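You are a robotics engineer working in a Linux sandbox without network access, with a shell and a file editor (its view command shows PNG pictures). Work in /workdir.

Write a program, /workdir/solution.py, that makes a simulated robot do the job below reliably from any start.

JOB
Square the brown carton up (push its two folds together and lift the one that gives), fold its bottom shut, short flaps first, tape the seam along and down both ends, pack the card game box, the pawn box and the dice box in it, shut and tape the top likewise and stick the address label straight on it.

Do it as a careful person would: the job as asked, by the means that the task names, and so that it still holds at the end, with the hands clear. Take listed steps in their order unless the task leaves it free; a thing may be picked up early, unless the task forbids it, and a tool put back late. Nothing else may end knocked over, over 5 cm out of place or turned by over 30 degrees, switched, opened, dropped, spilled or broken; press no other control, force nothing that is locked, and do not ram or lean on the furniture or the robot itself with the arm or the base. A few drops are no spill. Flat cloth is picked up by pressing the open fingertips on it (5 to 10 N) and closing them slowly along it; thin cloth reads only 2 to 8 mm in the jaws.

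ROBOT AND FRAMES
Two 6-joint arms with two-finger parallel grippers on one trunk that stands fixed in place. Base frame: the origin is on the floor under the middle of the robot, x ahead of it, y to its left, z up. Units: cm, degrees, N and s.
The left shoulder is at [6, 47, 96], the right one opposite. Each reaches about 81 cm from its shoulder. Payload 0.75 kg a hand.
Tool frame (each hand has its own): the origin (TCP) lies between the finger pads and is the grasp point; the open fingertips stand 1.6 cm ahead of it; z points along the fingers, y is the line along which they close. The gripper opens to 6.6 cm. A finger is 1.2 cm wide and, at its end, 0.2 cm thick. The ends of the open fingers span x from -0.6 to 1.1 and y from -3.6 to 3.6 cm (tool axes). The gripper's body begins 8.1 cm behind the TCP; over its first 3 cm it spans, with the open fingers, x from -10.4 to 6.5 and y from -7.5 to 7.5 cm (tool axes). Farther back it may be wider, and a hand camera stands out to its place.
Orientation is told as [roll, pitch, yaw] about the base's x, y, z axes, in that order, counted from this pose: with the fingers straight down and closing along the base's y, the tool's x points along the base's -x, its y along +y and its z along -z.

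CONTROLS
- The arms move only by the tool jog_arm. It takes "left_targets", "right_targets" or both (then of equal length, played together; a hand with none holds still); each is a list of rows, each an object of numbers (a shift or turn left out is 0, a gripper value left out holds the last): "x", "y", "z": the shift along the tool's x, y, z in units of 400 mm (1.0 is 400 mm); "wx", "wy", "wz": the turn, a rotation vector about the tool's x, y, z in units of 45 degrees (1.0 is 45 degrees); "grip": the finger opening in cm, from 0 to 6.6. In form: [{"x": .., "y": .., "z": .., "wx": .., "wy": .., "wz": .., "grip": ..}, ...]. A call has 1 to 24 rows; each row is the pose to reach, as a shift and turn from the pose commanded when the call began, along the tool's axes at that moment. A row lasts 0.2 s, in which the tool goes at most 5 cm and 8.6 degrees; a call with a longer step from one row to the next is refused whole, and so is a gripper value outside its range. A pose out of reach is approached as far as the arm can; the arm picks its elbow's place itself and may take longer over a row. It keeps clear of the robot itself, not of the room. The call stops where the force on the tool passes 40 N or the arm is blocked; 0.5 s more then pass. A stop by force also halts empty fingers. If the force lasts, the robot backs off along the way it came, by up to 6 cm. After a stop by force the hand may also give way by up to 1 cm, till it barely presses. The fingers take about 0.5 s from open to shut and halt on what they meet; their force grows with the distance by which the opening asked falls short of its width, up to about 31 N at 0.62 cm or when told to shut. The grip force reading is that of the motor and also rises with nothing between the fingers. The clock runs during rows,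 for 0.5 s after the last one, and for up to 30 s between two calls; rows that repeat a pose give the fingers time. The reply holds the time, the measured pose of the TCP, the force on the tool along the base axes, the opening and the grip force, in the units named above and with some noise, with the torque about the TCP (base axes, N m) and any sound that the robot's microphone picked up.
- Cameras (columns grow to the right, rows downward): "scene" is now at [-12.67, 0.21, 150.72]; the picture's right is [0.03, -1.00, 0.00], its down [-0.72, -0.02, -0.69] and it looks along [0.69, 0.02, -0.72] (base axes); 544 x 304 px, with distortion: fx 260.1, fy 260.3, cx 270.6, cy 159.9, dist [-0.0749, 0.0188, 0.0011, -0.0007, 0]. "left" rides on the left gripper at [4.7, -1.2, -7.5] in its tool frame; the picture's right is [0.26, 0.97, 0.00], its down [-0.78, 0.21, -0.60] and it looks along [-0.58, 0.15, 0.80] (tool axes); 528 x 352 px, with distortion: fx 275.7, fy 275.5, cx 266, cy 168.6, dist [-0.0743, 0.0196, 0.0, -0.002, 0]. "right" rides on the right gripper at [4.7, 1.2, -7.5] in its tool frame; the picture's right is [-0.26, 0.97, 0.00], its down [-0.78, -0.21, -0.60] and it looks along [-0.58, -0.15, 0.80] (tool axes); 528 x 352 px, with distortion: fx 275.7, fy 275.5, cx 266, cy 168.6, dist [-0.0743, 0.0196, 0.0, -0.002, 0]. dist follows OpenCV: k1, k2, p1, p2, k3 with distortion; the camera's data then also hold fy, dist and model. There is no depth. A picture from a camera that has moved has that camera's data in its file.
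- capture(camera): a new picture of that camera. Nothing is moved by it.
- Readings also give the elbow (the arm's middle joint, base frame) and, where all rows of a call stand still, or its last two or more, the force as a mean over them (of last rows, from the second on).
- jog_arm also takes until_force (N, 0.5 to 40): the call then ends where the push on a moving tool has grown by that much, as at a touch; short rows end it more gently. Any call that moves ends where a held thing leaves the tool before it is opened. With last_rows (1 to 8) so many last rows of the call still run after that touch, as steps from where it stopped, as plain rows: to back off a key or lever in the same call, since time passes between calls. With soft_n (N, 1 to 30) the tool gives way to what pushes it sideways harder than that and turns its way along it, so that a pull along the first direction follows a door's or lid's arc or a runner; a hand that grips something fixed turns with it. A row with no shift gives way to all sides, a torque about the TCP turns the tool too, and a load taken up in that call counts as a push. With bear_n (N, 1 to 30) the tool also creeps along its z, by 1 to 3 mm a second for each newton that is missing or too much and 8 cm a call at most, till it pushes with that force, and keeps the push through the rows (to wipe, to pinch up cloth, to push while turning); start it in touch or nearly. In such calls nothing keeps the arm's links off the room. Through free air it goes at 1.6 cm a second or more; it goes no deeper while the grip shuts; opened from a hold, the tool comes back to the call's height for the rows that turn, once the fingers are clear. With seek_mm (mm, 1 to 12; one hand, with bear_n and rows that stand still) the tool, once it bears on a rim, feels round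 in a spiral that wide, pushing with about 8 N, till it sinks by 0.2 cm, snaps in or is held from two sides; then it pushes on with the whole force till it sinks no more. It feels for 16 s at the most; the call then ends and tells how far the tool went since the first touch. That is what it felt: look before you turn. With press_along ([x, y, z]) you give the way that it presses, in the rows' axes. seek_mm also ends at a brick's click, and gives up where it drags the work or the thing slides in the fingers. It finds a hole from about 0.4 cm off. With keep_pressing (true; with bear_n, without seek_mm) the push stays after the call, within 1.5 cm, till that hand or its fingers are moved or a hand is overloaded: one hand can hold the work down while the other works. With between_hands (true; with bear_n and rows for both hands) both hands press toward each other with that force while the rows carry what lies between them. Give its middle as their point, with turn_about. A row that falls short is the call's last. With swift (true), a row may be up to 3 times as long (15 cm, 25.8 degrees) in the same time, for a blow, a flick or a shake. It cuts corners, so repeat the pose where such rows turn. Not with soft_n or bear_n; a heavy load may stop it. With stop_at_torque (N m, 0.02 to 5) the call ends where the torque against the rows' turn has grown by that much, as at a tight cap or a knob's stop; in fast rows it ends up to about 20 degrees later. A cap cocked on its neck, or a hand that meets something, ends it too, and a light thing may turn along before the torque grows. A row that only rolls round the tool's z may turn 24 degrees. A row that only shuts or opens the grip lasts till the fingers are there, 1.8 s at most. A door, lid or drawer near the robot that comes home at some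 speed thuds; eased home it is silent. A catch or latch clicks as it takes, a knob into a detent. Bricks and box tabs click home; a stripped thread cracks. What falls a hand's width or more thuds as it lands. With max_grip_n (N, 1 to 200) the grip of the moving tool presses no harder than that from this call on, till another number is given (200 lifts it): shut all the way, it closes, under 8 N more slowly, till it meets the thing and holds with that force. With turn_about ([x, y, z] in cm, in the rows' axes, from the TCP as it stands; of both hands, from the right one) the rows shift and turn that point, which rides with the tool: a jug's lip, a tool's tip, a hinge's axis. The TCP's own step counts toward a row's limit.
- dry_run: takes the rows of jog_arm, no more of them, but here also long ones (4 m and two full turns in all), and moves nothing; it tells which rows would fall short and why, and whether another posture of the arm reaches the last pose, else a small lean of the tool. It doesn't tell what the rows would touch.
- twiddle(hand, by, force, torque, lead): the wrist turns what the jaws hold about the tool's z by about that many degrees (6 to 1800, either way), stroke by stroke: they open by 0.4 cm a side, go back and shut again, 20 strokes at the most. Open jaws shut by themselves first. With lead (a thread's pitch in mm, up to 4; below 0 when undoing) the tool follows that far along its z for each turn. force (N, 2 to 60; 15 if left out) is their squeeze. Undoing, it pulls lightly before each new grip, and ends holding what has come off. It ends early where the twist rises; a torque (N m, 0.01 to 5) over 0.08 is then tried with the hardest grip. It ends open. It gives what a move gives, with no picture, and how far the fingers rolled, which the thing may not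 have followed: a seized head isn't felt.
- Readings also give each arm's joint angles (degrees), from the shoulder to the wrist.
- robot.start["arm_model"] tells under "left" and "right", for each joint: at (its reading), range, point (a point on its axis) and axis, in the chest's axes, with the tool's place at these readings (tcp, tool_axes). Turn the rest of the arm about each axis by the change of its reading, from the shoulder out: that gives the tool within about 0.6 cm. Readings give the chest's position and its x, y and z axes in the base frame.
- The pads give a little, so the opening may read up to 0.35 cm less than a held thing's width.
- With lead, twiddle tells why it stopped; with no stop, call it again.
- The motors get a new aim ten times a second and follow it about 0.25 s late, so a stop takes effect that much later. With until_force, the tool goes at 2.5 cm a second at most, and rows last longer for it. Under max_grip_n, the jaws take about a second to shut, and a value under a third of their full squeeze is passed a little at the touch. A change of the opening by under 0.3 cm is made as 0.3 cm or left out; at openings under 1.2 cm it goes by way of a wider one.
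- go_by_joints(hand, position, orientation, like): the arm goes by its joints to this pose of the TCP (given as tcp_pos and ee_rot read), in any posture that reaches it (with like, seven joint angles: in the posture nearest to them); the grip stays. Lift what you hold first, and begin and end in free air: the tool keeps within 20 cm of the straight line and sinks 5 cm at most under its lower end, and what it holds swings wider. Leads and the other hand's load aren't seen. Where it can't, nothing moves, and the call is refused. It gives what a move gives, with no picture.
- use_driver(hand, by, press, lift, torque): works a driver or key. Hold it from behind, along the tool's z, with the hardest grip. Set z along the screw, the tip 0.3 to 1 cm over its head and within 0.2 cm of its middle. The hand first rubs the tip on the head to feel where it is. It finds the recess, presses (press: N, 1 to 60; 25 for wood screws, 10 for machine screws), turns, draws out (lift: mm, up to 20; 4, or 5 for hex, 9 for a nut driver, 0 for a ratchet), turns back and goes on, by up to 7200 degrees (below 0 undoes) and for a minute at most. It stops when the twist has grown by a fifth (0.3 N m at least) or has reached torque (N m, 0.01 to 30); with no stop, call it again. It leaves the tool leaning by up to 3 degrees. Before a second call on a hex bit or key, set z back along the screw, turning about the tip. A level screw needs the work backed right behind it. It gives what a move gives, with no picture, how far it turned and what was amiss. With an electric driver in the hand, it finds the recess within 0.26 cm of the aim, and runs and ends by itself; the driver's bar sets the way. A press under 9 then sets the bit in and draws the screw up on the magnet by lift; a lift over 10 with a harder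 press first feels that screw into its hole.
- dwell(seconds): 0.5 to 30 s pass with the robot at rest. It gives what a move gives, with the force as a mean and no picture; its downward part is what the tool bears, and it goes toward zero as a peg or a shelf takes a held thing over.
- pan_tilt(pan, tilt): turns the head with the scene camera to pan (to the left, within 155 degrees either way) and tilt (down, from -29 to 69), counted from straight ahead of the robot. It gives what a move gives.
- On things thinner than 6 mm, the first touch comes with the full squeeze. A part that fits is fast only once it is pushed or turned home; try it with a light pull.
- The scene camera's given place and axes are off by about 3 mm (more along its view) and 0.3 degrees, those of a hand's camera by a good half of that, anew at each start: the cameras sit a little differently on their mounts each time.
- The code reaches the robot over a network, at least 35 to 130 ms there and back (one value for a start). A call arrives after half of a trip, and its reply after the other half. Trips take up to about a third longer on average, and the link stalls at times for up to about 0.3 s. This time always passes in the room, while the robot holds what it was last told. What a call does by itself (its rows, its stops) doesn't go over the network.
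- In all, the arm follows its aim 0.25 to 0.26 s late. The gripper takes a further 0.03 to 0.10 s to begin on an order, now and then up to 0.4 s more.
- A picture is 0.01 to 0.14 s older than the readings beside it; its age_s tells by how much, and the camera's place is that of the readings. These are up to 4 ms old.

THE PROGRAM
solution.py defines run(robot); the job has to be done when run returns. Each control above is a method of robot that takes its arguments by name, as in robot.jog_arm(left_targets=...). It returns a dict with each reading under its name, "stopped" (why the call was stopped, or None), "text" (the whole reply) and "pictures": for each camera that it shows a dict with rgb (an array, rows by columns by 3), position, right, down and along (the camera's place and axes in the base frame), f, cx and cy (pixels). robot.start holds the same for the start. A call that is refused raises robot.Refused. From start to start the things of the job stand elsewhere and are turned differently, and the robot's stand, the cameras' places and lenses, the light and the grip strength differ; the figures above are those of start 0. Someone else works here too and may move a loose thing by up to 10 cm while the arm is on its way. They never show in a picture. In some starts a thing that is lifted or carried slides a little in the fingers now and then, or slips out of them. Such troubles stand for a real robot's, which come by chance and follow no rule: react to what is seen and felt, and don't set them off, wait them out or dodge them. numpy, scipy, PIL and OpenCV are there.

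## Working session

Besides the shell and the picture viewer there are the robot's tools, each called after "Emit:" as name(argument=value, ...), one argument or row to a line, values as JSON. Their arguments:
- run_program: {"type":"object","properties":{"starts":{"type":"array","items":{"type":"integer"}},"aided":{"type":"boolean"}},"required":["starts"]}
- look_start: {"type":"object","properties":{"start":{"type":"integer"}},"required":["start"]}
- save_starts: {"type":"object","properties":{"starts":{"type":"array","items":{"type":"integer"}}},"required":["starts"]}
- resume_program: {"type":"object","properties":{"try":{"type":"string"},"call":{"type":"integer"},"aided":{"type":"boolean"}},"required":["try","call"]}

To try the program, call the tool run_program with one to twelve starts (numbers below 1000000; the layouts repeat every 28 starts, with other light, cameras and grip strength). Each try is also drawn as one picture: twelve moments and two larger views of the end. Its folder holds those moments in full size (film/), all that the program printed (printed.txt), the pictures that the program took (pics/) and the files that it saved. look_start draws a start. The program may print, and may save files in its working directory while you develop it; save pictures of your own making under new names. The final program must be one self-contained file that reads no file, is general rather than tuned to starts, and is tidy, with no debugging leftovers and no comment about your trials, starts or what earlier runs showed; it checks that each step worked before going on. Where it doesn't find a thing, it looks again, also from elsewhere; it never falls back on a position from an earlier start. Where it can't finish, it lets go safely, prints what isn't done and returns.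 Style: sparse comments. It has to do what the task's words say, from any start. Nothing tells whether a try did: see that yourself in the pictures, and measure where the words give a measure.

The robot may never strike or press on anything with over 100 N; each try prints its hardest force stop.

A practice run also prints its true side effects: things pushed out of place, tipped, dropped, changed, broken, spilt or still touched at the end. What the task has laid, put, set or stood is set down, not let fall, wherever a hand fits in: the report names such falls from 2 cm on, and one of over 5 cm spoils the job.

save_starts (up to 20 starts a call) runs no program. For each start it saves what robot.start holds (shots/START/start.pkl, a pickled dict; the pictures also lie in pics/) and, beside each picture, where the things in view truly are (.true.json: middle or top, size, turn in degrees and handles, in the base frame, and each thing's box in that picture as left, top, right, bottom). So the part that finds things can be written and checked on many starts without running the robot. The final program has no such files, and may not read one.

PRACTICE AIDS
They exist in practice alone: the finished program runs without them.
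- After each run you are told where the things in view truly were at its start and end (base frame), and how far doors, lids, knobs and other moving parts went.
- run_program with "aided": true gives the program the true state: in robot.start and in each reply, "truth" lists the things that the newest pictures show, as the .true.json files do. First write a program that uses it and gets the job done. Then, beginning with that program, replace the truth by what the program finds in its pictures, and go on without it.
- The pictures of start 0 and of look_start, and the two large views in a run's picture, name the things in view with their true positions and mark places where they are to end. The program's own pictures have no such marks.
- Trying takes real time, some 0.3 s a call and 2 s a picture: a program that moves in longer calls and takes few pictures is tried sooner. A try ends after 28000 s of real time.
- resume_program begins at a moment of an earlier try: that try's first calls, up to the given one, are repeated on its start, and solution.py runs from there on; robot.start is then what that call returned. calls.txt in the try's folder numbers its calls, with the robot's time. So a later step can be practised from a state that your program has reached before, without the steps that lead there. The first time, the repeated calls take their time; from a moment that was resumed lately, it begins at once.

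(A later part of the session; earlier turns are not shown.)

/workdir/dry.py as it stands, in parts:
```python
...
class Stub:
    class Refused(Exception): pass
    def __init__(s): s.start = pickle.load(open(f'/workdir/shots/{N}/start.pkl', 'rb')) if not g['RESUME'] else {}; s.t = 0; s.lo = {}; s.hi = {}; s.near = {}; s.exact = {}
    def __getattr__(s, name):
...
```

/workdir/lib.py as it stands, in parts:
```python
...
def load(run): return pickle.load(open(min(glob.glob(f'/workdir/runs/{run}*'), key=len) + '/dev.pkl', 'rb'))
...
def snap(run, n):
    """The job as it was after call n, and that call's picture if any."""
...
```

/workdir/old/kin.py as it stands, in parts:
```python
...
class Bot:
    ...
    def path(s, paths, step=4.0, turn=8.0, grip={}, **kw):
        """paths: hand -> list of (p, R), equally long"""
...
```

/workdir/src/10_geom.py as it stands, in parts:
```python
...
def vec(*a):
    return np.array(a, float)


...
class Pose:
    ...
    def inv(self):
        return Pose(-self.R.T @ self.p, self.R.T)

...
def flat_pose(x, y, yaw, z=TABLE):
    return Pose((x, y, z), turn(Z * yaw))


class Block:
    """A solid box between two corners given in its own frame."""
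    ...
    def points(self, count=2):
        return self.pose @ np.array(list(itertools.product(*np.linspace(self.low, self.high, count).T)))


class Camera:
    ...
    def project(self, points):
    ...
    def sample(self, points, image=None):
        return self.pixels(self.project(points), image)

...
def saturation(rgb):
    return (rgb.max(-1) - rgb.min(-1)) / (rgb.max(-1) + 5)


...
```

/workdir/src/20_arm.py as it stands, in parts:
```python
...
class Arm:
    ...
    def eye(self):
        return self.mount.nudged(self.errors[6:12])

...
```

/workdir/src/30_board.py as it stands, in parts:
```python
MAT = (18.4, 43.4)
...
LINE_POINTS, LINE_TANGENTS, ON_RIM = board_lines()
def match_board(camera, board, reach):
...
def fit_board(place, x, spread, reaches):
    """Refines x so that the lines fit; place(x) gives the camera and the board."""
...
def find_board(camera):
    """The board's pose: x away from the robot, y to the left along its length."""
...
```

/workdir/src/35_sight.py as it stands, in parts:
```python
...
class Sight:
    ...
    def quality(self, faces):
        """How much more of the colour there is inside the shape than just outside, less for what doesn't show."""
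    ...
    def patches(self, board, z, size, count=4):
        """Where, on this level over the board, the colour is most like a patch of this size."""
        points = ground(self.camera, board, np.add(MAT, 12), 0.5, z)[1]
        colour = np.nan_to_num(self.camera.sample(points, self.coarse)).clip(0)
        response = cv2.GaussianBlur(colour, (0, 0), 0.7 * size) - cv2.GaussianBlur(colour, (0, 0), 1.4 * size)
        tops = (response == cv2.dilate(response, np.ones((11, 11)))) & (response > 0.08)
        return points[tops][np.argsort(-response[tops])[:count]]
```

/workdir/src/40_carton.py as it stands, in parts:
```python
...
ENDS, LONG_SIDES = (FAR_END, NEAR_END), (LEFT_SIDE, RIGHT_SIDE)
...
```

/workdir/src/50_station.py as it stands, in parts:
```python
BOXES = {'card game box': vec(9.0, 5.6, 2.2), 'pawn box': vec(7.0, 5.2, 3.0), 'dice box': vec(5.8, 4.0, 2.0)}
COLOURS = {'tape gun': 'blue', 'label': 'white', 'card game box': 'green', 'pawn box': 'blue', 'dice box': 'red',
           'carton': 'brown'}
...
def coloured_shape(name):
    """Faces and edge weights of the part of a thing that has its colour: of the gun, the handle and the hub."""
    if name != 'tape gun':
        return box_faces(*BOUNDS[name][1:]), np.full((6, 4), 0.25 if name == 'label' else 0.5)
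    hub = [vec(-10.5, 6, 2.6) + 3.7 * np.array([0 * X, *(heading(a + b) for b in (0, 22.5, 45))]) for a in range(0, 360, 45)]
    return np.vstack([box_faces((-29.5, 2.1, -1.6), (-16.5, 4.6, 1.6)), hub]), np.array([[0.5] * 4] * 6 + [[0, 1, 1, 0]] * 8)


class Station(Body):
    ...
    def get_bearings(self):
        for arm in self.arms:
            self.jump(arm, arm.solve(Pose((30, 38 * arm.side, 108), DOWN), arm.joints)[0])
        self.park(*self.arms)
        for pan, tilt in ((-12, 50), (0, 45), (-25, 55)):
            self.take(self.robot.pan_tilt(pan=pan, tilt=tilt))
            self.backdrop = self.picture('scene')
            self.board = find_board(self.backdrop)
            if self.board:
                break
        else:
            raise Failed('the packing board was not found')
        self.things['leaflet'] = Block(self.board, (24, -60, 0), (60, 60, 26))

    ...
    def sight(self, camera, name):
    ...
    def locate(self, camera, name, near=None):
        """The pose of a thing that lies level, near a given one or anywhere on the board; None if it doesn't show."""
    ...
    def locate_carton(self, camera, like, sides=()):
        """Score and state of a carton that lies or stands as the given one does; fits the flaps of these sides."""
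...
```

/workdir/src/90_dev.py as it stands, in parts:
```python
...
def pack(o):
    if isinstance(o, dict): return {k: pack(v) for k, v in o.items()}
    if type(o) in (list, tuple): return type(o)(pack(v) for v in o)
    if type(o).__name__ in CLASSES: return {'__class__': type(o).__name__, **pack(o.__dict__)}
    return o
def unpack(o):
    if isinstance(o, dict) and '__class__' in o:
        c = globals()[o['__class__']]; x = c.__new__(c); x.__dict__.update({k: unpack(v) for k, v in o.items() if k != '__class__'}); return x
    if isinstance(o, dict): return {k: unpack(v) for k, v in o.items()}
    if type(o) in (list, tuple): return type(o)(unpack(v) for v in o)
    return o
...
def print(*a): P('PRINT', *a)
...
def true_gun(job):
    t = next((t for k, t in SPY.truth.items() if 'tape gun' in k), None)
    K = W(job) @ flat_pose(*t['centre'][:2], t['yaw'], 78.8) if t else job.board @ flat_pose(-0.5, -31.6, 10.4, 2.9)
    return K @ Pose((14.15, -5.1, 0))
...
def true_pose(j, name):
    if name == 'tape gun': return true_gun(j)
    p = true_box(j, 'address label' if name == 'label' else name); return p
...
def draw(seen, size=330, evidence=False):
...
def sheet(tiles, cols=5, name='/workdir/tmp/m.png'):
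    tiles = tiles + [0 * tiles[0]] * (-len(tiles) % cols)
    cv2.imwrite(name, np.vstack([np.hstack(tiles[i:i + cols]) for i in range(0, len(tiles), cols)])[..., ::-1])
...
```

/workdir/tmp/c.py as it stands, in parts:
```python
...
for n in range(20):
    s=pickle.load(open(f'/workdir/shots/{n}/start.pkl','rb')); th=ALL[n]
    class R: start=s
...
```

View /workdir/tmp/m.png

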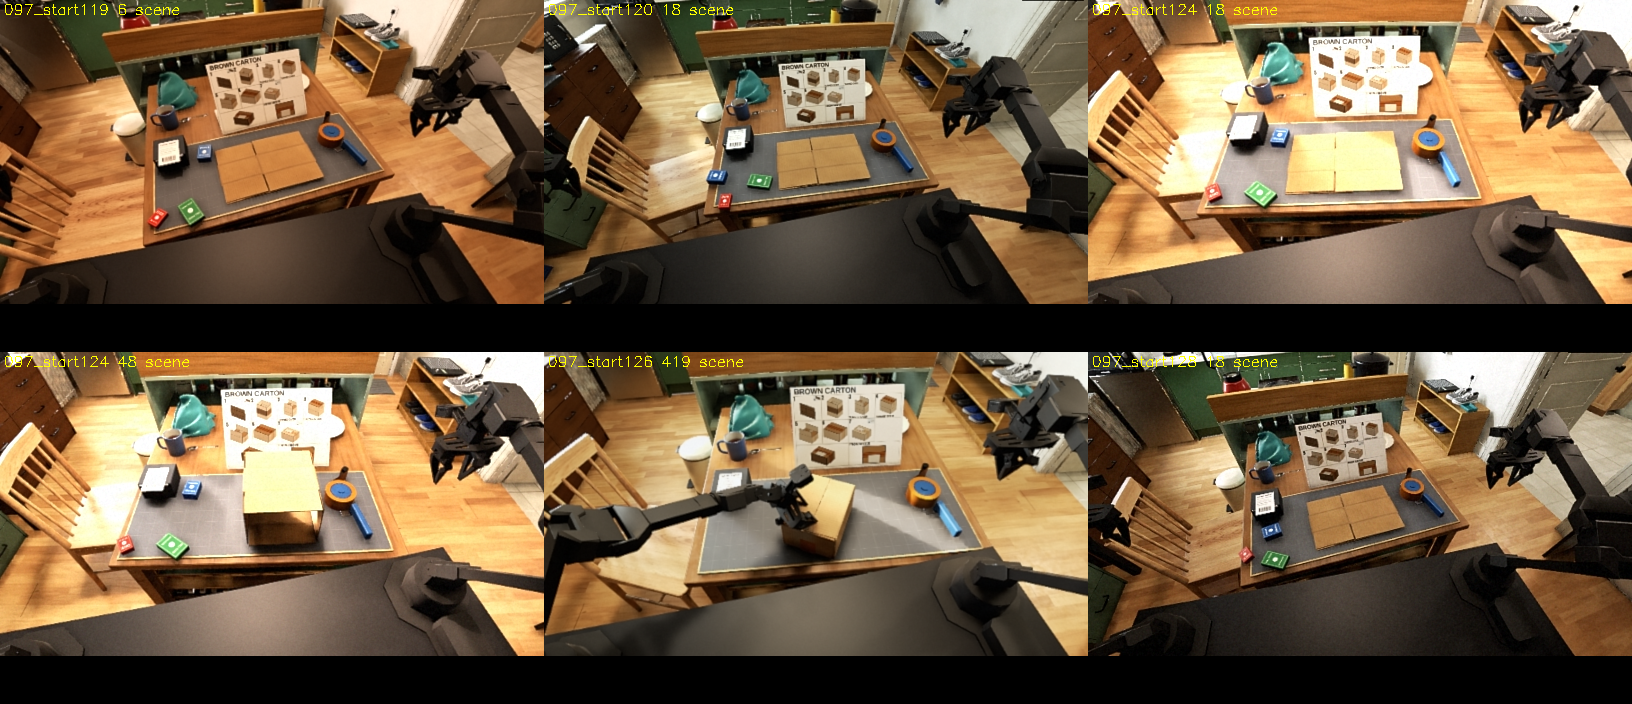

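Emit:
save_starts(
  starts=[140,141,142,143,144,145,146,147,148,149,150,151,152,153,154,155,156,157,158,159],
)

```text
shots/140: start.pkl, pics/000_scene.true.json, pics/000_right.true.json, pics/000_left.true.json
shots/141: start.pkl, pics/000_scene.true.json, pics/000_right.true.json, pics/000_left.true.json
shots/142: start.pkl, pics/000_scene.true.json, pics/000_right.true.json, pics/000_left.true.json
shots/143: start.pkl, pics/000_scene.true.json, pics/000_right.true.json, pics/000_left.true.json
shots/144: start.pkl, pics/000_scene.true.json, pics/000_right.true.json, pics/000_left.true.json
shots/145: start.pkl, pics/000_scene.true.json, pics/000_right.true.json, pics/000_left.true.json
shots/146: start.pkl, pics/000_scene.true.json, pics/000_right.true.json, pics/000_left.true.json
shots/147: start.pkl, pics/000_scene.true.json, pics/000_right.true.json, pics/000_left.true.json
shots/148: start.pkl, pics/000_scene.true.json, pics/000_right.true.json, pics/000_left.true.json
shots/149: start.pkl, pics/000_scene.true.json, pics/000_right.true.json, pics/000_left.true.json
shots/150: start.pkl, pics/000_scene.true.json, pics/000_right.true.json, pics/000_left.true.json
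shots/151: start.pkl, pics/000_scene.true.json, pics/000_right.true.json, pics/000_left.true.json
shots/152: start.pkl, pics/000_scene.true.json, pics/000_right.true.json, pics/000_left.true.json
shots/153: start.pkl, pics/000_scene.true.json, pics/000_right.true.json, pics/000_left.true.json
shots/154: start.pkl, pics/000_scene.true.json, pics/000_right.true.json, pics/000_left.true.json
shots/155: start.pkl, pics/000_scene.true.json, pics/000_right.true.json, pics/000_left.true.json
shots/156: start.pkl, pics/000_scene.true.json, pics/000_right.true.json, pics/000_left.true.json
shots/157: start.pkl, pics/000_scene.true.json, pics/000_right.true.json, pics/000_left.true.json
shots/158: start.pkl, pics/000_scene.true.json, pics/000_right.true.json, pics/000_left.true.json
shots/159: start.pkl, pics/000_scene.true.json, pics/000_right.true.json, pics/000_left.true.json
```

```bash
cd /workdir; ls shots/140 shots/140/pics; head -c 700 shots/140/pics/*scene.true.json
```

```text
shots/140:
pics
start.pkl

shots/140/pics:
000_left.json
000_left.png
000_left.true.json
000_right.json
000_right.png
000_right.true.json
000_scene.json
000_scene.png
000_scene.true.json
{"time_s": 0.0, "things": [{"name": "brown carton", "centre": [46.4, -9.3, 76.1], "size": [22.0, 10.1, 0.4], "yaw": -97.0, "tilt": 0, "foot_top_z": [75.9, 76.2]}, {"name": "card game box", "centre": [38.0, 9.3, 77.0], "size": [5.6, 9.0, 2.2], "yaw": -94.0, "tilt": 0, "foot_top_z": [75.9, 78.1], "box": [291, 208, 313, 235]}, {"name": "brown carton inside", "top": [42.0, -8.8, 84.2], "size": [20.8, 14.8], "yaw": -97.0}, {"name": "pawn box", "centre": [53.7, 5.5, 77.4], "size": [5.2, 7.0, 3.0], "yaw": -16.0, "tilt": 0, "foot_top_z": [75.9, 78.9], "box": [310, 183, 332, 203]}, {"name": "dice box", "centre": [33.9, 17.3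, 76.9], "size": [4.0, 5.8, 2.0], "yaw": -115.0, "tilt": 0, "foot_top_z": [75.
```

Emit:
save_starts(
  starts=[168,169,170,171,172,173,174,175,176,177,178,179,180,181,182,183,184,185,186,187],
)

```text
shots/168: start.pkl, pics/000_scene.true.json, pics/000_right.true.json, pics/000_left.true.json
shots/169: start.pkl, pics/000_scene.true.json, pics/000_right.true.json, pics/000_left.true.json
shots/170: start.pkl, pics/000_scene.true.json, pics/000_right.true.json, pics/000_left.true.json
shots/171: start.pkl, pics/000_scene.true.json, pics/000_right.true.json, pics/000_left.true.json
shots/172: start.pkl, pics/000_scene.true.json, pics/000_right.true.json, pics/000_left.true.json
shots/173: start.pkl, pics/000_scene.true.json, pics/000_right.true.json, pics/000_left.true.json
shots/174: start.pkl, pics/000_scene.true.json, pics/000_right.true.json, pics/000_left.true.json
shots/175: start.pkl, pics/000_scene.true.json, pics/000_right.true.json, pics/000_left.true.json
shots/176: start.pkl, pics/000_scene.true.json, pics/000_right.true.json, pics/000_left.true.json
shots/177: start.pkl, pics/000_scene.true.json, pics/000_right.true.json, pics/000_left.true.json
shots/178: start.pkl, pics/000_scene.true.json, pics/000_right.true.json, pics/000_left.true.json
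shots/179: start.pkl, pics/000_scene.true.json, pics/000_right.true.json, pics/000_left.true.json
shots/180: start.pkl, pics/000_scene.true.json, pics/000_right.true.json, pics/000_left.true.json
shots/181: start.pkl, pics/000_scene.true.json, pics/000_right.true.json, pics/000_left.true.json
shots/182: start.pkl, pics/000_scene.true.json, pics/000_right.true.json, pics/000_left.true.json
shots/183: start.pkl, pics/000_scene.true.json, pics/000_right.true.json, pics/000_left.true.json
shots/184: start.pkl, pics/000_scene.true.json, pics/000_right.true.json, pics/000_left.true.json
shots/185: start.pkl, pics/000_scene.true.json, pics/000_right.true.json, pics/000_left.true.json
shots/186: start.pkl, pics/000_scene.true.json, pics/000_right.true.json, pics/000_left.true.json
shots/187: start.pkl, pics/000_scene.true.json, pics/000_right.true.json, pics/000_left.true.json
```

Emit:
save_starts(
  starts=[196,197,198,199,200,201,202,203,204,205,206,207,208,209,210,211,212,213,214,215],
)

```text
shots/196: start.pkl, pics/000_scene.true.json, pics/000_right.true.json, pics/000_left.true.json
shots/197: start.pkl, pics/000_scene.true.json, pics/000_right.true.json, pics/000_left.true.json
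shots/198: start.pkl, pics/000_scene.true.json, pics/000_right.true.json, pics/000_left.true.json
shots/199: start.pkl, pics/000_scene.true.json, pics/000_right.true.json, pics/000_left.true.json
shots/200: start.pkl, pics/000_scene.true.json, pics/000_right.true.json, pics/000_left.true.json
shots/201: start.pkl, pics/000_scene.true.json, pics/000_right.true.json, pics/000_left.true.json
shots/202: start.pkl, pics/000_scene.true.json, pics/000_right.true.json, pics/000_left.true.json
shots/203: start.pkl, pics/000_scene.true.json, pics/000_right.true.json, pics/000_left.true.json
shots/204: start.pkl, pics/000_scene.true.json, pics/000_right.true.json, pics/000_left.true.json
shots/205: start.pkl, pics/000_scene.true.json, pics/000_right.true.json, pics/000_left.true.json
shots/206: start.pkl, pics/000_scene.true.json, pics/000_right.true.json, pics/000_left.true.json
shots/207: start.pkl, pics/000_scene.true.json, pics/000_right.true.json, pics/000_left.true.json
shots/208: start.pkl, pics/000_scene.true.json, pics/000_right.true.json, pics/000_left.true.json
shots/209: start.pkl, pics/000_scene.true.json, pics/000_right.true.json, pics/000_left.true.json
shots/210: start.pkl, pics/000_scene.true.json, pics/000_right.true.json, pics/000_left.true.json
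shots/211: start.pkl, pics/000_scene.true.json, pics/000_right.true.json, pics/000_left.true.json
shots/212: start.pkl, pics/000_scene.true.json, pics/000_right.true.json, pics/000_left.true.json
shots/213: start.pkl, pics/000_scene.true.json, pics/000_right.true.json, pics/000_left.true.json
shots/214: start.pkl, pics/000_scene.true.json, pics/000_right.true.json, pics/000_left.true.json
shots/215: start.pkl, pics/000_scene.true.json, pics/000_right.true.json, pics/000_left.true.json
```

Emit:
save_starts(
  starts=[224,225,226,227,228,229,230,231,232,233,234,235,236,237,238,239,240,241,242,243],
)

```text
shots/224: start.pkl, pics/000_scene.true.json, pics/000_right.true.json, pics/000_left.true.json
shots/225: start.pkl, pics/000_scene.true.json, pics/000_right.true.json, pics/000_left.true.json
shots/226: start.pkl, pics/000_scene.true.json, pics/000_right.true.json, pics/000_left.true.json
shots/227: start.pkl, pics/000_scene.true.json, pics/000_right.true.json, pics/000_left.true.json
shots/228: start.pkl, pics/000_scene.true.json, pics/000_right.true.json, pics/000_left.true.json
shots/229: start.pkl, pics/000_scene.true.json, pics/000_right.true.json, pics/000_left.true.json
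shots/230: start.pkl, pics/000_scene.true.json, pics/000_right.true.json, pics/000_left.true.json
shots/231: start.pkl, pics/000_scene.true.json, pics/000_right.true.json, pics/000_left.true.json
shots/232: start.pkl, pics/000_scene.true.json, pics/000_right.true.json, pics/000_left.true.json
shots/233: start.pkl, pics/000_scene.true.json, pics/000_right.true.json, pics/000_left.true.json
shots/234: start.pkl, pics/000_scene.true.json, pics/000_right.true.json, pics/000_left.true.json
shots/235: start.pkl, pics/000_scene.true.json, pics/000_right.true.json, pics/000_left.true.json
shots/236: start.pkl, pics/000_scene.true.json, pics/000_right.true.json, pics/000_left.true.json
shots/237: start.pkl, pics/000_scene.true.json, pics/000_right.true.json, pics/000_left.true.json
shots/238: start.pkl, pics/000_scene.true.json, pics/000_right.true.json, pics/000_left.true.json
shots/239: start.pkl, pics/000_scene.true.json, pics/000_right.true.json, pics/000_left.true.json
shots/240: start.pkl, pics/000_scene.true.json, pics/000_right.true.json, pics/000_left.true.json
shots/241: start.pkl, pics/000_scene.true.json, pics/000_right.true.json, pics/000_left.true.json
shots/242: start.pkl, pics/000_scene.true.json, pics/000_right.true.json, pics/000_left.true.json
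shots/243: start.pkl, pics/000_scene.true.json, pics/000_right.true.json, pics/000_left.true.json
```

Emit:
save_starts(
  starts=[252,253,254,255,256,257,258,259,260,261,262,263,264,265,266,267,268,269,270,271],
)

```text
shots/252: start.pkl, pics/000_scene.true.json, pics/000_right.true.json, pics/000_left.true.json
shots/253: start.pkl, pics/000_scene.true.json, pics/000_right.true.json, pics/000_left.true.json
shots/254: start.pkl, pics/000_scene.true.json, pics/000_right.true.json, pics/000_left.true.json
shots/255: start.pkl, pics/000_scene.true.json, pics/000_right.true.json, pics/000_left.true.json
shots/256: start.pkl, pics/000_scene.true.json, pics/000_right.true.json, pics/000_left.true.json
shots/257: start.pkl, pics/000_scene.true.json, pics/000_right.true.json, pics/000_left.true.json
shots/258: start.pkl, pics/000_scene.true.json, pics/000_right.true.json, pics/000_left.true.json
shots/259: start.pkl, pics/000_scene.true.json, pics/000_right.true.json, pics/000_left.true.json
shots/260: start.pkl, pics/000_scene.true.json, pics/000_right.true.json, pics/000_left.true.json
shots/261: start.pkl, pics/000_scene.true.json, pics/000_right.true.json, pics/000_left.true.json
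shots/262: start.pkl, pics/000_scene.true.json, pics/000_right.true.json, pics/000_left.true.json
shots/263: start.pkl, pics/000_scene.true.json, pics/000_right.true.json, pics/000_left.true.json
shots/264: start.pkl, pics/000_scene.true.json, pics/000_right.true.json, pics/000_left.true.json
shots/265: start.pkl, pics/000_scene.true.json, pics/000_right.true.json, pics/000_left.true.json
shots/266: start.pkl, pics/000_scene.true.json, pics/000_right.true.json, pics/000_left.true.json
shots/267: start.pkl, pics/000_scene.true.json, pics/000_right.true.json, pics/000_left.true.json
shots/268: start.pkl, pics/000_scene.true.json, pics/000_right.true.json, pics/000_left.true.json
shots/269: start.pkl, pics/000_scene.true.json, pics/000_right.true.json, pics/000_left.true.json
shots/270: start.pkl, pics/000_scene.true.json, pics/000_right.true.json, pics/000_left.true.json
shots/271: start.pkl, pics/000_scene.true.json, pics/000_right.true.json, pics/000_left.true.json
```

Emit:
save_starts(
  starts=[280,281,282,283,284,285,286,287,288,289,290,291,292,293,294,295,296,297,298,299],
)

```text
shots/280: start.pkl, pics/000_scene.true.json, pics/000_right.true.json, pics/000_left.true.json
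shots/281: start.pkl, pics/000_scene.true.json, pics/000_right.true.json, pics/000_left.true.json
shots/282: start.pkl, pics/000_scene.true.json, pics/000_right.true.json, pics/000_left.true.json
shots/283: start.pkl, pics/000_scene.true.json, pics/000_right.true.json, pics/000_left.true.json
shots/284: start.pkl, pics/000_scene.true.json, pics/000_right.true.json, pics/000_left.true.json
shots/285: start.pkl, pics/000_scene.true.json, pics/000_right.true.json, pics/000_left.true.json
shots/286: start.pkl, pics/000_scene.true.json, pics/000_right.true.json, pics/000_left.true.json
shots/287: start.pkl, pics/000_scene.true.json, pics/000_right.true.json, pics/000_left.true.json
shots/288: start.pkl, pics/000_scene.true.json, pics/000_right.true.json, pics/000_left.true.json
shots/289: start.pkl, pics/000_scene.true.json, pics/000_right.true.json, pics/000_left.true.json
shots/290: start.pkl, pics/000_scene.true.json, pics/000_right.true.json, pics/000_left.true.json
shots/291: start.pkl, pics/000_scene.true.json, pics/000_right.true.json, pics/000_left.true.json
shots/292: start.pkl, pics/000_scene.true.json, pics/000_right.true.json, pics/000_left.true.json
shots/293: start.pkl, pics/000_scene.true.json, pics/000_right.true.json, pics/000_left.true.json
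shots/294: start.pkl, pics/000_scene.true.json, pics/000_right.true.json, pics/000_left.true.json
shots/295: start.pkl, pics/000_scene.true.json, pics/000_right.true.json, pics/000_left.true.json
shots/296: start.pkl, pics/000_scene.true.json, pics/000_right.true.json, pics/000_left.true.json
shots/297: start.pkl, pics/000_scene.true.json, pics/000_right.true.json, pics/000_left.true.json
shots/298: start.pkl, pics/000_scene.true.json, pics/000_right.true.json, pics/000_left.true.json
shots/299: start.pkl, pics/000_scene.true.json, pics/000_right.true.json, pics/000_left.true.json
```

```bash
cd /workdir; cat > shotlib.py <<'E'
import sys; sys.path.insert(0,'/workdir')
from lib import *
import json
def shot(n, cam='scene'):
    s=pickle.load(open(f'/workdir/shots/{n}/start.pkl','rb')); t={}
    for c in ('left','right','scene'): t.update({x['name']:x for x in json.load(open(f'/workdir/shots/{n}/pics/000_{c}.true.json'))['things']})
    b=t['packing board']
    return Camera(cam,s['pictures'][cam]), t, flat_pose(*b['centre'][:2],b['yaw']+90), s
SHOTS=sorted(map(int,os.listdir('/workdir/shots')))
def crop(cam,board,label,w=200,h=120,im=None):
    uv=cam.project(Block(board,(-22,-48,0),(24,48,0)).points()); c=(uv.max(0)+uv.min(0))/2; k=w/np.ptp(uv[:,0])
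    im=cv2.warpAffine(cv2.GaussianBlur(cam.image if im is None else im,(0,0),0.4),np.c_[np.eye(2)*k,vec(w,h)/2-k*c],(w,h)).clip(0,255).astype(np.uint8)
    cv2.putText(im,str(label),(2,h-4),0,0.45,(0,255,255),1); return im
E
python3 - <<'E'
import sys; sys.path.insert(0,'/workdir')
from shotlib import *
T=[]
for n in SHOTS:
    if n<140: continue
    cam,t,b,_=shot(n); T.append(crop(cam,b,n,160,100))
sheet(T,10)
E
```

```text
(no output)
```

View /workdir/tmp/m.png

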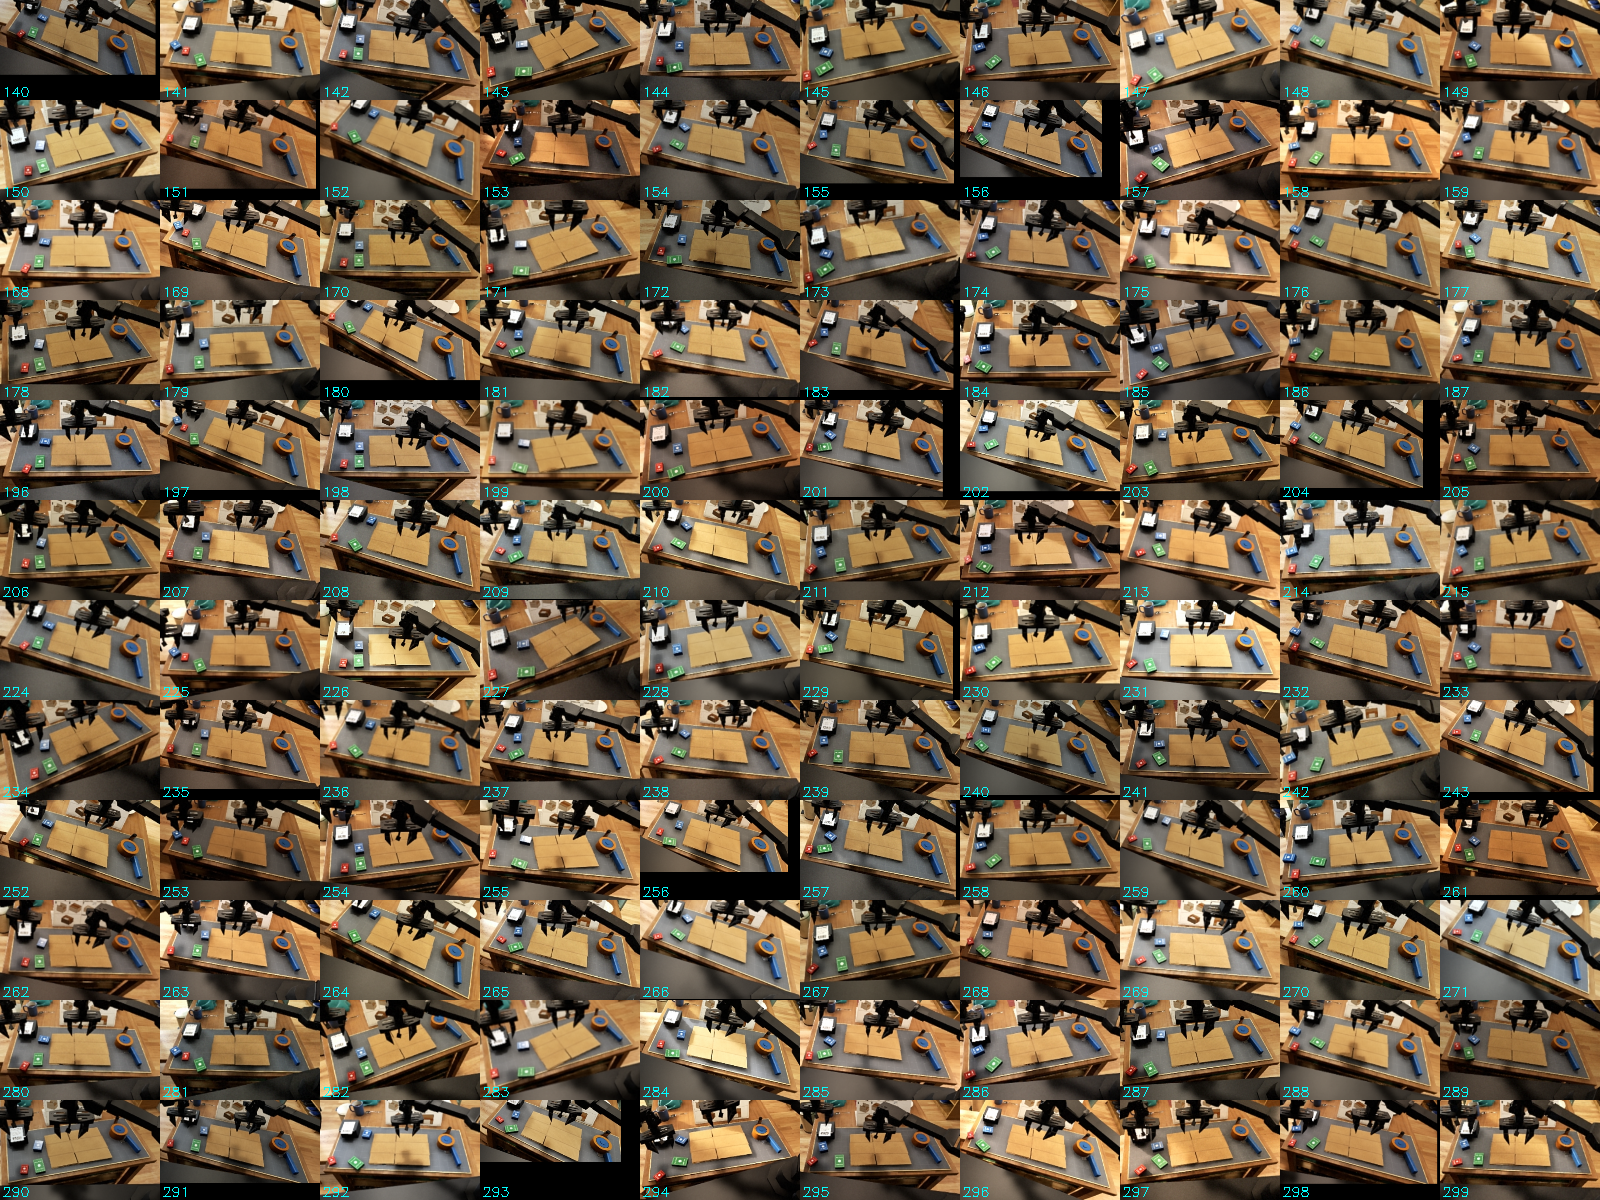

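```bash
cd /workdir; cat > tmp/b0.py <<'E'
import sys; sys.path.insert(0,'/workdir')
from shotlib import *
B=[]
for n in SHOTS:
    cam,t,b,_=shot(n); B.append((f's{n}',cam,b,t))
seen=set()
for path in sorted(glob.glob('/workdir/runs/0[6-9]*'))[::-1]:
    run=os.path.basename(path); st=run.split('start')[1]
    if st in seen or not os.path.exists(path+'/dev.pkl'): continue
    d=load(run)
    if 6 not in d['pics']: continue
    seen.add(st); t={}
    for e in d['log'][:19]: t.update(e['truth'])
    b=t['packing board']; B.append((f'r{st}',Camera(*d['pics'][6]),flat_pose(*b['centre'][:2],b['yaw']+90),t))
for b in B: b[1].image=b[1].image.astype(np.uint8)
pickle.dump(pack(B),open('tmp/boards.pkl','wb')); print(len(B))
E
python3 tmp/b0.py; cat > bd.py <<'E'
import sys; sys.path.insert(0,'/workdir')
import os; os.environ['OMP_NUM_THREADS']=os.environ['OPENBLAS_NUM_THREADS']='1'
from shotlib import *
import multiprocessing as mp
cv2.setNumThreads(1)
B=unpack(pickle.load(open('/workdir/tmp/boards.pkl','rb')))
for b in B: b[1].image=b[1].image.astype(np.float32)
def one(k):
    name,cam,b,t=B[k]; f=find_board(cam)
    if not f: return [np.nan]*4
    return [*(b.inv()@f).p[:2],(b.inv()@f).yaw,fit_board(lambda x:(cam,f),np.zeros(3),vec(3,3,3),(3,))[1]]
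if __name__=='__main__':
    R=np.array(mp.Pool(2).map(one,range(len(B))))
    print('none',[B[k][0] for k in np.where(np.isnan(R[:,0]))[0]])
    print('pct',np.nanpercentile(np.abs(R[:,:3]),(50,90,99),axis=0).ravel(),'count',np.nanpercentile(R[:,3],(0,3,10,50)))
    print('big',[(B[k][0],*np.round(R[k],1).tolist()) for k in np.where((np.abs(R[:,:3])>(0.9,0.9,0.9)).any(1))[0]])
E
time python3 bd.py; python3 - <<'E'
import sys; sys.path.insert(0,'/workdir')
from bd import *
rows=[]
for name,cam,b,t in B:
    pts=b@np.array([(x,y,0) for x in np.arange(-16,17,1.) for y in (-23,-22,-21,-41,-40)]); m=np.nanmedian(cam.sample(pts),0)
    c=np.array(t['brown carton back wall']['centre']) if 'brown carton back wall' in t else b.p+(-4,-8,1); cc=np.nanmedian(cam.sample(c+np.random.uniform(-5,5,(200,3))*(1,1,0)),0)
    rows.append([*m,*cc])
R=np.array(rows); L=np.log(R+10); 
F=np.c_[R[:,1],L[:,0]-L[:,1],L[:,1]-L[:,2],saturation(R[:,:3]),L[:,4]-L[:,1],L[:,3]-L[:,4]-L[:,0]+L[:,1],L[:,4]-L[:,5]-L[:,1]+L[:,2],R[:,3]]
print('matG warm yellow sat | dG dwarm dyellow cartonR'); print(np.percentile(F,(0,2,10,50,90,98,100),axis=0))
for k,b in enumerate(B):
    if b[0] in ('r119','r120','r124','r126','r128','s261','s253','s231','s284','s153'): print(b[0],R[k].round(),F[k])
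E
```

```text
237
none ['s151', 's158', 's261', 'r119']
pct [0.39 0.32 0.24 0.83 0.76 0.52 1.18 1.24 0.75] count [100.   123.96 141.   195.  ]
big [('s6', -0.1, 1.2, -0.1, 158.0), ('s11', -0.4, 1.4, -0.5, 133.0), ('s148', 1.0, -0.8, 0.2, 191.0), ('s149', 0.9, -0.4, -0.3, 196.0), ('s150', 1.0, 0.4, 0.3, 181.0), ('s154', -0.4, 1.0, 0.3, 132.0), ('s200', 1.2, 0.2, -0.3, 216.0), ('s208', 1.0, -0.8, -0.3, 233.0), ('s228', 1.0, 0.1, -0.2, 205.0), ('s236', 1.3, 0.4, 0.0, 160.0), ('s240', -0.3, 1.5, -0.0, 125.0), ('s267', 0.6, -0.9, -0.2, 181.0), ('s271', 0.3, 1.2, -0.1, 116.0), ('s289', 0.9, 0.4, -0.3, 206.0), ('r120', 0.7, 1.3, 0.3, 208.0), ('r118', 1.0, 0.6, -0.3, 203.0), ('r92', 1.3, 1.0, 0.1, 233.0), ('r102', 1.1, 0.1, -0.3, 173.0), ('r113', 0.1, 1.1, -0.3, 152.0), ('r100', 1.1, 0.2, -0.0, 205.0), ('r94', 1.2, 0.1, 0.0, 200.0), ('r73', 1.0, 0.2, -0.2, 219.0), ('r56', 1.0, -0.0, 0.6, 223.0), ('r37', 0.9, -0.4, -0.5, 216.0), ('r11', 0.1, 1.1, -0.4, 162.0)]
matG warm yellow sat | dG dwarm dyellow cartonR
[[ 66.14  -0.06  -0.04   0.     0.24  -0.1    0.23 147.57]
 [ 75.58  -0.03  -0.02   0.01   0.29   0.11   0.33 165.67]
 [ 84.94  -0.01   0.01   0.03   0.31   0.15   0.38 181.18]
 [103.95   0.04   0.06   0.11   0.36   0.21   0.44 203.33]
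 [128.15   0.08   0.12   0.17   0.49   0.25   0.46 231.66]
 [143.4    0.12   0.15   0.23   0.63   0.27   0.47 254.44]
 [171.49   0.18   0.18   0.3    0.72   0.32   0.5  254.84]]
s153 [ 75.  67.  61. 176. 111.  59.] [ 66.92   0.1    0.08   0.17   0.46   0.32   0.48 175.64]
s231 [169. 171. 171. 255. 223. 149.] [171.49  -0.01   0.     0.01   0.25   0.14   0.38 254.53]
s253 [ 78.  71.  64. 158. 106.  54.] [ 71.03   0.08   0.08   0.16   0.36   0.29   0.5  158.36]
s261 [ 94.  81.  66. 182. 114.  55.] [ 80.66   0.14   0.18   0.28   0.32   0.29   0.47 181.78]
s284 [118. 118. 113. 254. 230. 166.] [118.     0.     0.04   0.05   0.63   0.1    0.27 254.47]
r128 [ 87.  81.  77. 179. 128.  73.] [ 81.25   0.06   0.05   0.11   0.41   0.26   0.47 179.15]
r126 [128. 120. 109. 247. 224. 156.] [119.78   0.06   0.09   0.14   0.59   0.03   0.26 246.79]
r124 [176. 158. 147. 254. 255. 187.] [158.01   0.1    0.07   0.16   0.45  -0.1    0.23 254.44]
r120 [ 92.  91.  86. 186. 141.  81.] [ 90.59   0.01   0.05   0.06   0.41   0.25   0.46 186.12]
r119 [108.  90.  77. 207. 134.  67.] [ 90.14   0.16   0.14   0.27   0.36   0.25   0.48 207.46]
real	0m10.933s
user	0m20.412s
sys	0m0.371s
```

```bash
cd /workdir && python3 - <<'E'
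import sys; sys.path.insert(0,'/workdir')
from lib import *
T=[]
def both(j): T.extend([draw(j.seen,300),draw(j.seen,300,True)])
j,cam=snap('097_start126',419); j0,_=snap('097_start126',418); j.locate_carton(cam,j0.carton,LONG_SIDES); both(j)
j,cam=snap('097_start124',48); j0,_=snap('097_start124',47); j.locate_carton(cam,j0.carton); both(j)
j,cam=snap('097_start120',18); j.things={}; print(j.locate(cam,'tape gun').p); both(j)
j.locate(cam,'tape gun',true_gun(j)); both(j)
s=j.sight(cam,'tape gun'); f,w=coloured_shape('tape gun'); print(s.quality(true_gun(j)@f), s.patches(j.board,78.8,7.7))
j,cam=snap('097_start124',18); j.things={}; p=true_pose(j,'label'); j.locate(cam,'label',flat_pose(*p.p[:2],p.yaw,83.4)); both(j)
j,cam=snap('097_start128',6); k=4
for y in (43.4,-43.4):
    c=cam.project(j.board@vec(0,y,0)); im=cv2.warpAffine(cam.image,np.c_[np.eye(2)*k,150-k*c],(300,300),flags=cv2.INTER_CUBIC).clip(0,255).astype(np.uint8)
    found,seen,_=match_board(cam,j.board,3)
    for p in cam.project(j.board@LINE_POINTS[ON_RIM]): cv2.circle(im,tuple(np.round((p-c)*k+150).astype(int).tolist()),1,(0,255,255),-1)
    for p in seen: cv2.circle(im,tuple(np.round((p-c)*k+150).astype(int).tolist()),1,(255,0,255),-1)
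    T.append(im)
sheet(T,6)
E
```

```text
[50.09 51.92 78.8 ]
0.9198263386396527 [[ 45.24  26.56  78.8 ]
 [ 37.2  -51.58  78.8 ]
 [ 52.39 -49.06  78.8 ]]
```

View /workdir/tmp/m.png

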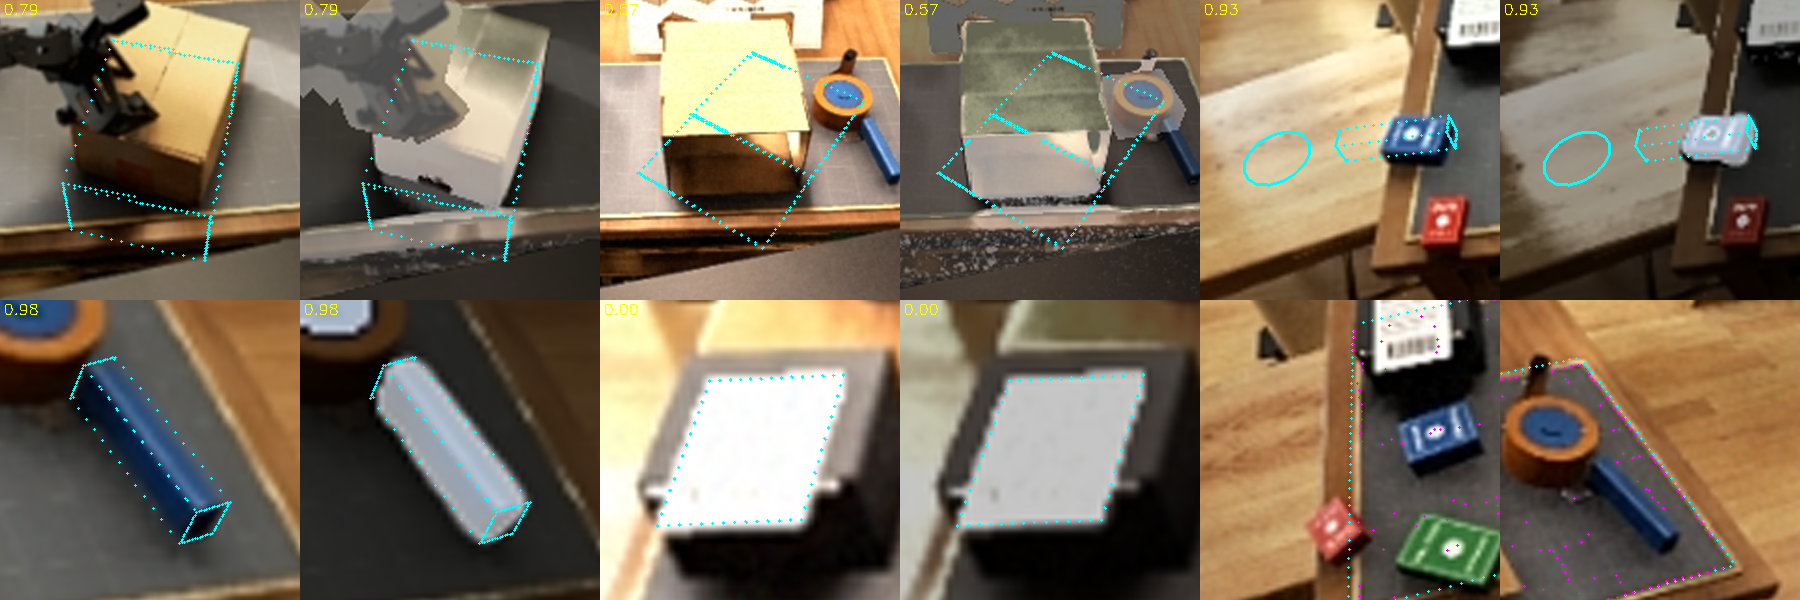

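```bash
cd /workdir && python3 - <<'E'
import sys; sys.path.insert(0,'/workdir')
from shotlib import *
P0=np.random.default_rng(0).uniform(-1, 1, (3000, 3)) * (*MAT, 0)
def mc(camera,board):
    colours = np.nan_to_num(camera.sample(board @ P0))
    colours = colours[(saturation(colours) < 0.42) & (colours.min(1) > 35) & (colours.max(1) < 245)]
    if len(colours) < 20: return np.full(3, np.nan)
    warmth = np.log(colours[:, 0] / colours[:, 2])
    return np.median(colours[np.abs(warmth - np.percentile(warmth, 30)) < 0.15], 0)
A=np.array([[mc(*shot(n,c)[0:3:2]) for c in ('scene','left','right')] for n in SHOTS]); L=np.log(A+10)
for k in range(3): print(np.nanpercentile(np.c_[A[:,k,1],L[:,k,0]-L[:,k,1],L[:,k,1]-L[:,k,2]],(0,3,50,97,100),axis=0).T.ravel())
ok=~np.isnan(A).any((1,2)); print(np.corrcoef(L[ok,:,1].T)[0], np.corrcoef((L[ok,:,0]-L[ok,:,2]).T)[0])
S=np.array(SHOTS)
for k in range(3): print('dark',S[np.argsort(A[:,k,1])[:6]],'bright',S[np.argsort(-A[:,k,1])[:6]],'warm',S[np.argsort(L[:,k,2]-L[:,k,0])[:6]],'cold',S[np.argsort(L[:,k,0]-L[:,k,2])[:4]])
for run in ('097_start126','097_start128'):
    d=load(run); out={}
    for n in d['pics']:
        j,cam=snap(run,n)
        out.setdefault(cam.name,[]).append(int(np.nan_to_num(mc(cam,j.board)[1])))
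        if cam.name=='scene': out.setdefault('static',[]).append(int(cam.image[5:25,200:300,1].mean()))
    for k,v in out.items(): print(run,k,v[::max(1,len(v)//22)])
E
cat ev2.py; grep -rn "cases.pkl" --include=*.py . | grep -v "^./runs\|^./ev" | head -3
```

```text
[ 66.15  78.84 106.89 142.42 171.25  -0.06  -0.03   0.04   0.12   0.17  -0.04  -0.03   0.07   0.14   0.17]
[ 74.    82.76 112.91 150.52 164.67  -0.08  -0.04   0.04   0.12   0.14  -0.05  -0.03   0.06   0.13   0.14]
[ 64.    76.03 105.61 138.7  158.7   -0.12  -0.04   0.04   0.1    0.14  -0.05  -0.03   0.07   0.12   0.14]
[1.   0.77 0.79] [1.   0.65 0.72]
dark [153 253 241 205 289 172] bright [231 296 269 177 214 271] warm [151 261 158 205 297 200] cold [271 156   2 198]
dark [241 153 253 187 206 254] bright [177 231 168 266 148   4] warm [149 238 233 184 206 146] cold [291 271 156   2]
dark [153 253 241 184 187 261] bright [231 214 177 271 150 269] warm [227  18 200 225 233 205] cold [255 196 271 156]
097_start126 scene [134, 127, 122, 127, 128, 131, 130, 128, 129, 122, 123, 127, 132, 131, 132, 133, 130, 132, 132, 127, 131, 134, 132, 135, 131, 134, 131]
097_start126 static [92, 89, 92, 91, 92, 92, 92, 92, 92, 91, 90, 92, 92, 92, 92, 92, 91, 92, 92, 90, 89, 92, 90, 92, 90, 92, 90]
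097_start126 right [117, 109, 122, 113, 107, 132, 131, 136, 143, 138, 137, 137, 132, 138, 127, 131, 218, 120, 119, 134, 119, 123, 140, 123, 134, 128, 124, 140, 138]
097_start126 left [120, 130, 128, 129, 131]
097_start128 scene [81, 71, 84, 85, 86, 87, 85, 86, 87, 78, 71, 91, 91, 91, 91, 91, 87, 87, 88, 82, 85, 88, 86, 87]
097_start128 static [68, 68, 68, 68, 67, 68, 68, 68, 68, 68, 68, 68, 67, 68, 68, 68, 68, 68, 68, 68, 67, 68, 68, 68]
097_start128 right [84, 83, 76, 70, 65, 92, 87, 85, 93, 87, 96, 81, 95, 82, 81, 69, 70, 92]
097_start128 left [83, 84, 88, 84, 76, 79, 83, 81, 84, 85, 60, 104]
from ev import *
def two(k):
    c,j=get(k); cam=c['cam']; res=[]
    def rec(name,mode,near):
        p=j.locate(cam,name,near); t=c['true'][name]; at=GUN_PIVOT if name=='tape gun' else np.zeros(3)
        err=(np.linalg.norm((p@at-t@at)[:2]),abs(wrap(p.yaw-t.yaw,180))) if p else (np.nan,np.nan)
        res.append((k,c['run'],c['n'],name,mode,j.seen[0],*err))
    if c['kind'].startswith('confirm'):
        for name in c['names']:
            if name not in BOXES and name in j.things: rec(name,c['kind'],j.things[name].pose)
    elif c['kind']=='scene' and c['n']==18:
        for name in ('tape gun','label'): rec(name,'scene',None)
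    elif c['kind']=='inside':
        inside = cam.covered([Block(j.carton.pose, (-10, -7.5, 0), (10, 7.5, 0)).points()])
        inside &= (cam.image.max(-1) > 45) & ~j.hidden(cam)
        for name in BOXES:
            e=j.sight(cam, name).coarse[inside]; isin=j.carton.block().distance(c['true'][name].p+Z)<0
            res.append((k,c['run'],c['n'],name,'in' if isin else 'out',(e>(-0.9 if name[0]=='c' else 0)).sum(),(e>0).sum(),((e>-0.9)&(cam.image[inside].min(-1)<100)).sum()))
    return res
if __name__=='__main__':
    R=[r for rs in mp.Pool(2).map(two,range(len(CASES)),8) for r in rs]
    pickle.dump(R,open('/workdir/tmp/two.pkl','wb'))
    for mode in sorted({r[4] for r in R}):
        for name in BOUNDS:
            a=np.array([r[5:] for r in R if r[4]==mode and r[3]==name])
            if len(a) and mode in('in','out'): print(mode,name[:4],len(a),*[np.round(np.percentile(a[:,k],(0,3,10,50,90,100))) for k in range(3 if name[0]=='c' else 1)])
            elif len(a): print(mode,name[:4],len(a),'none',np.isnan(a[:,1]).sum(),'q',np.round(np.percentile(a[:,0],(0,3,10,50,100)),2),'err',np.round(np.nanpercentile(np.r_[a[:,1],0],(50,97,100)),2),'yaw',np.round(np.nanpercentile(np.r_[a[:,2],0],(50,97,100)),1))
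./cases.py:21:pickle.dump(out,open('tmp/cases.pkl','wb'))
```

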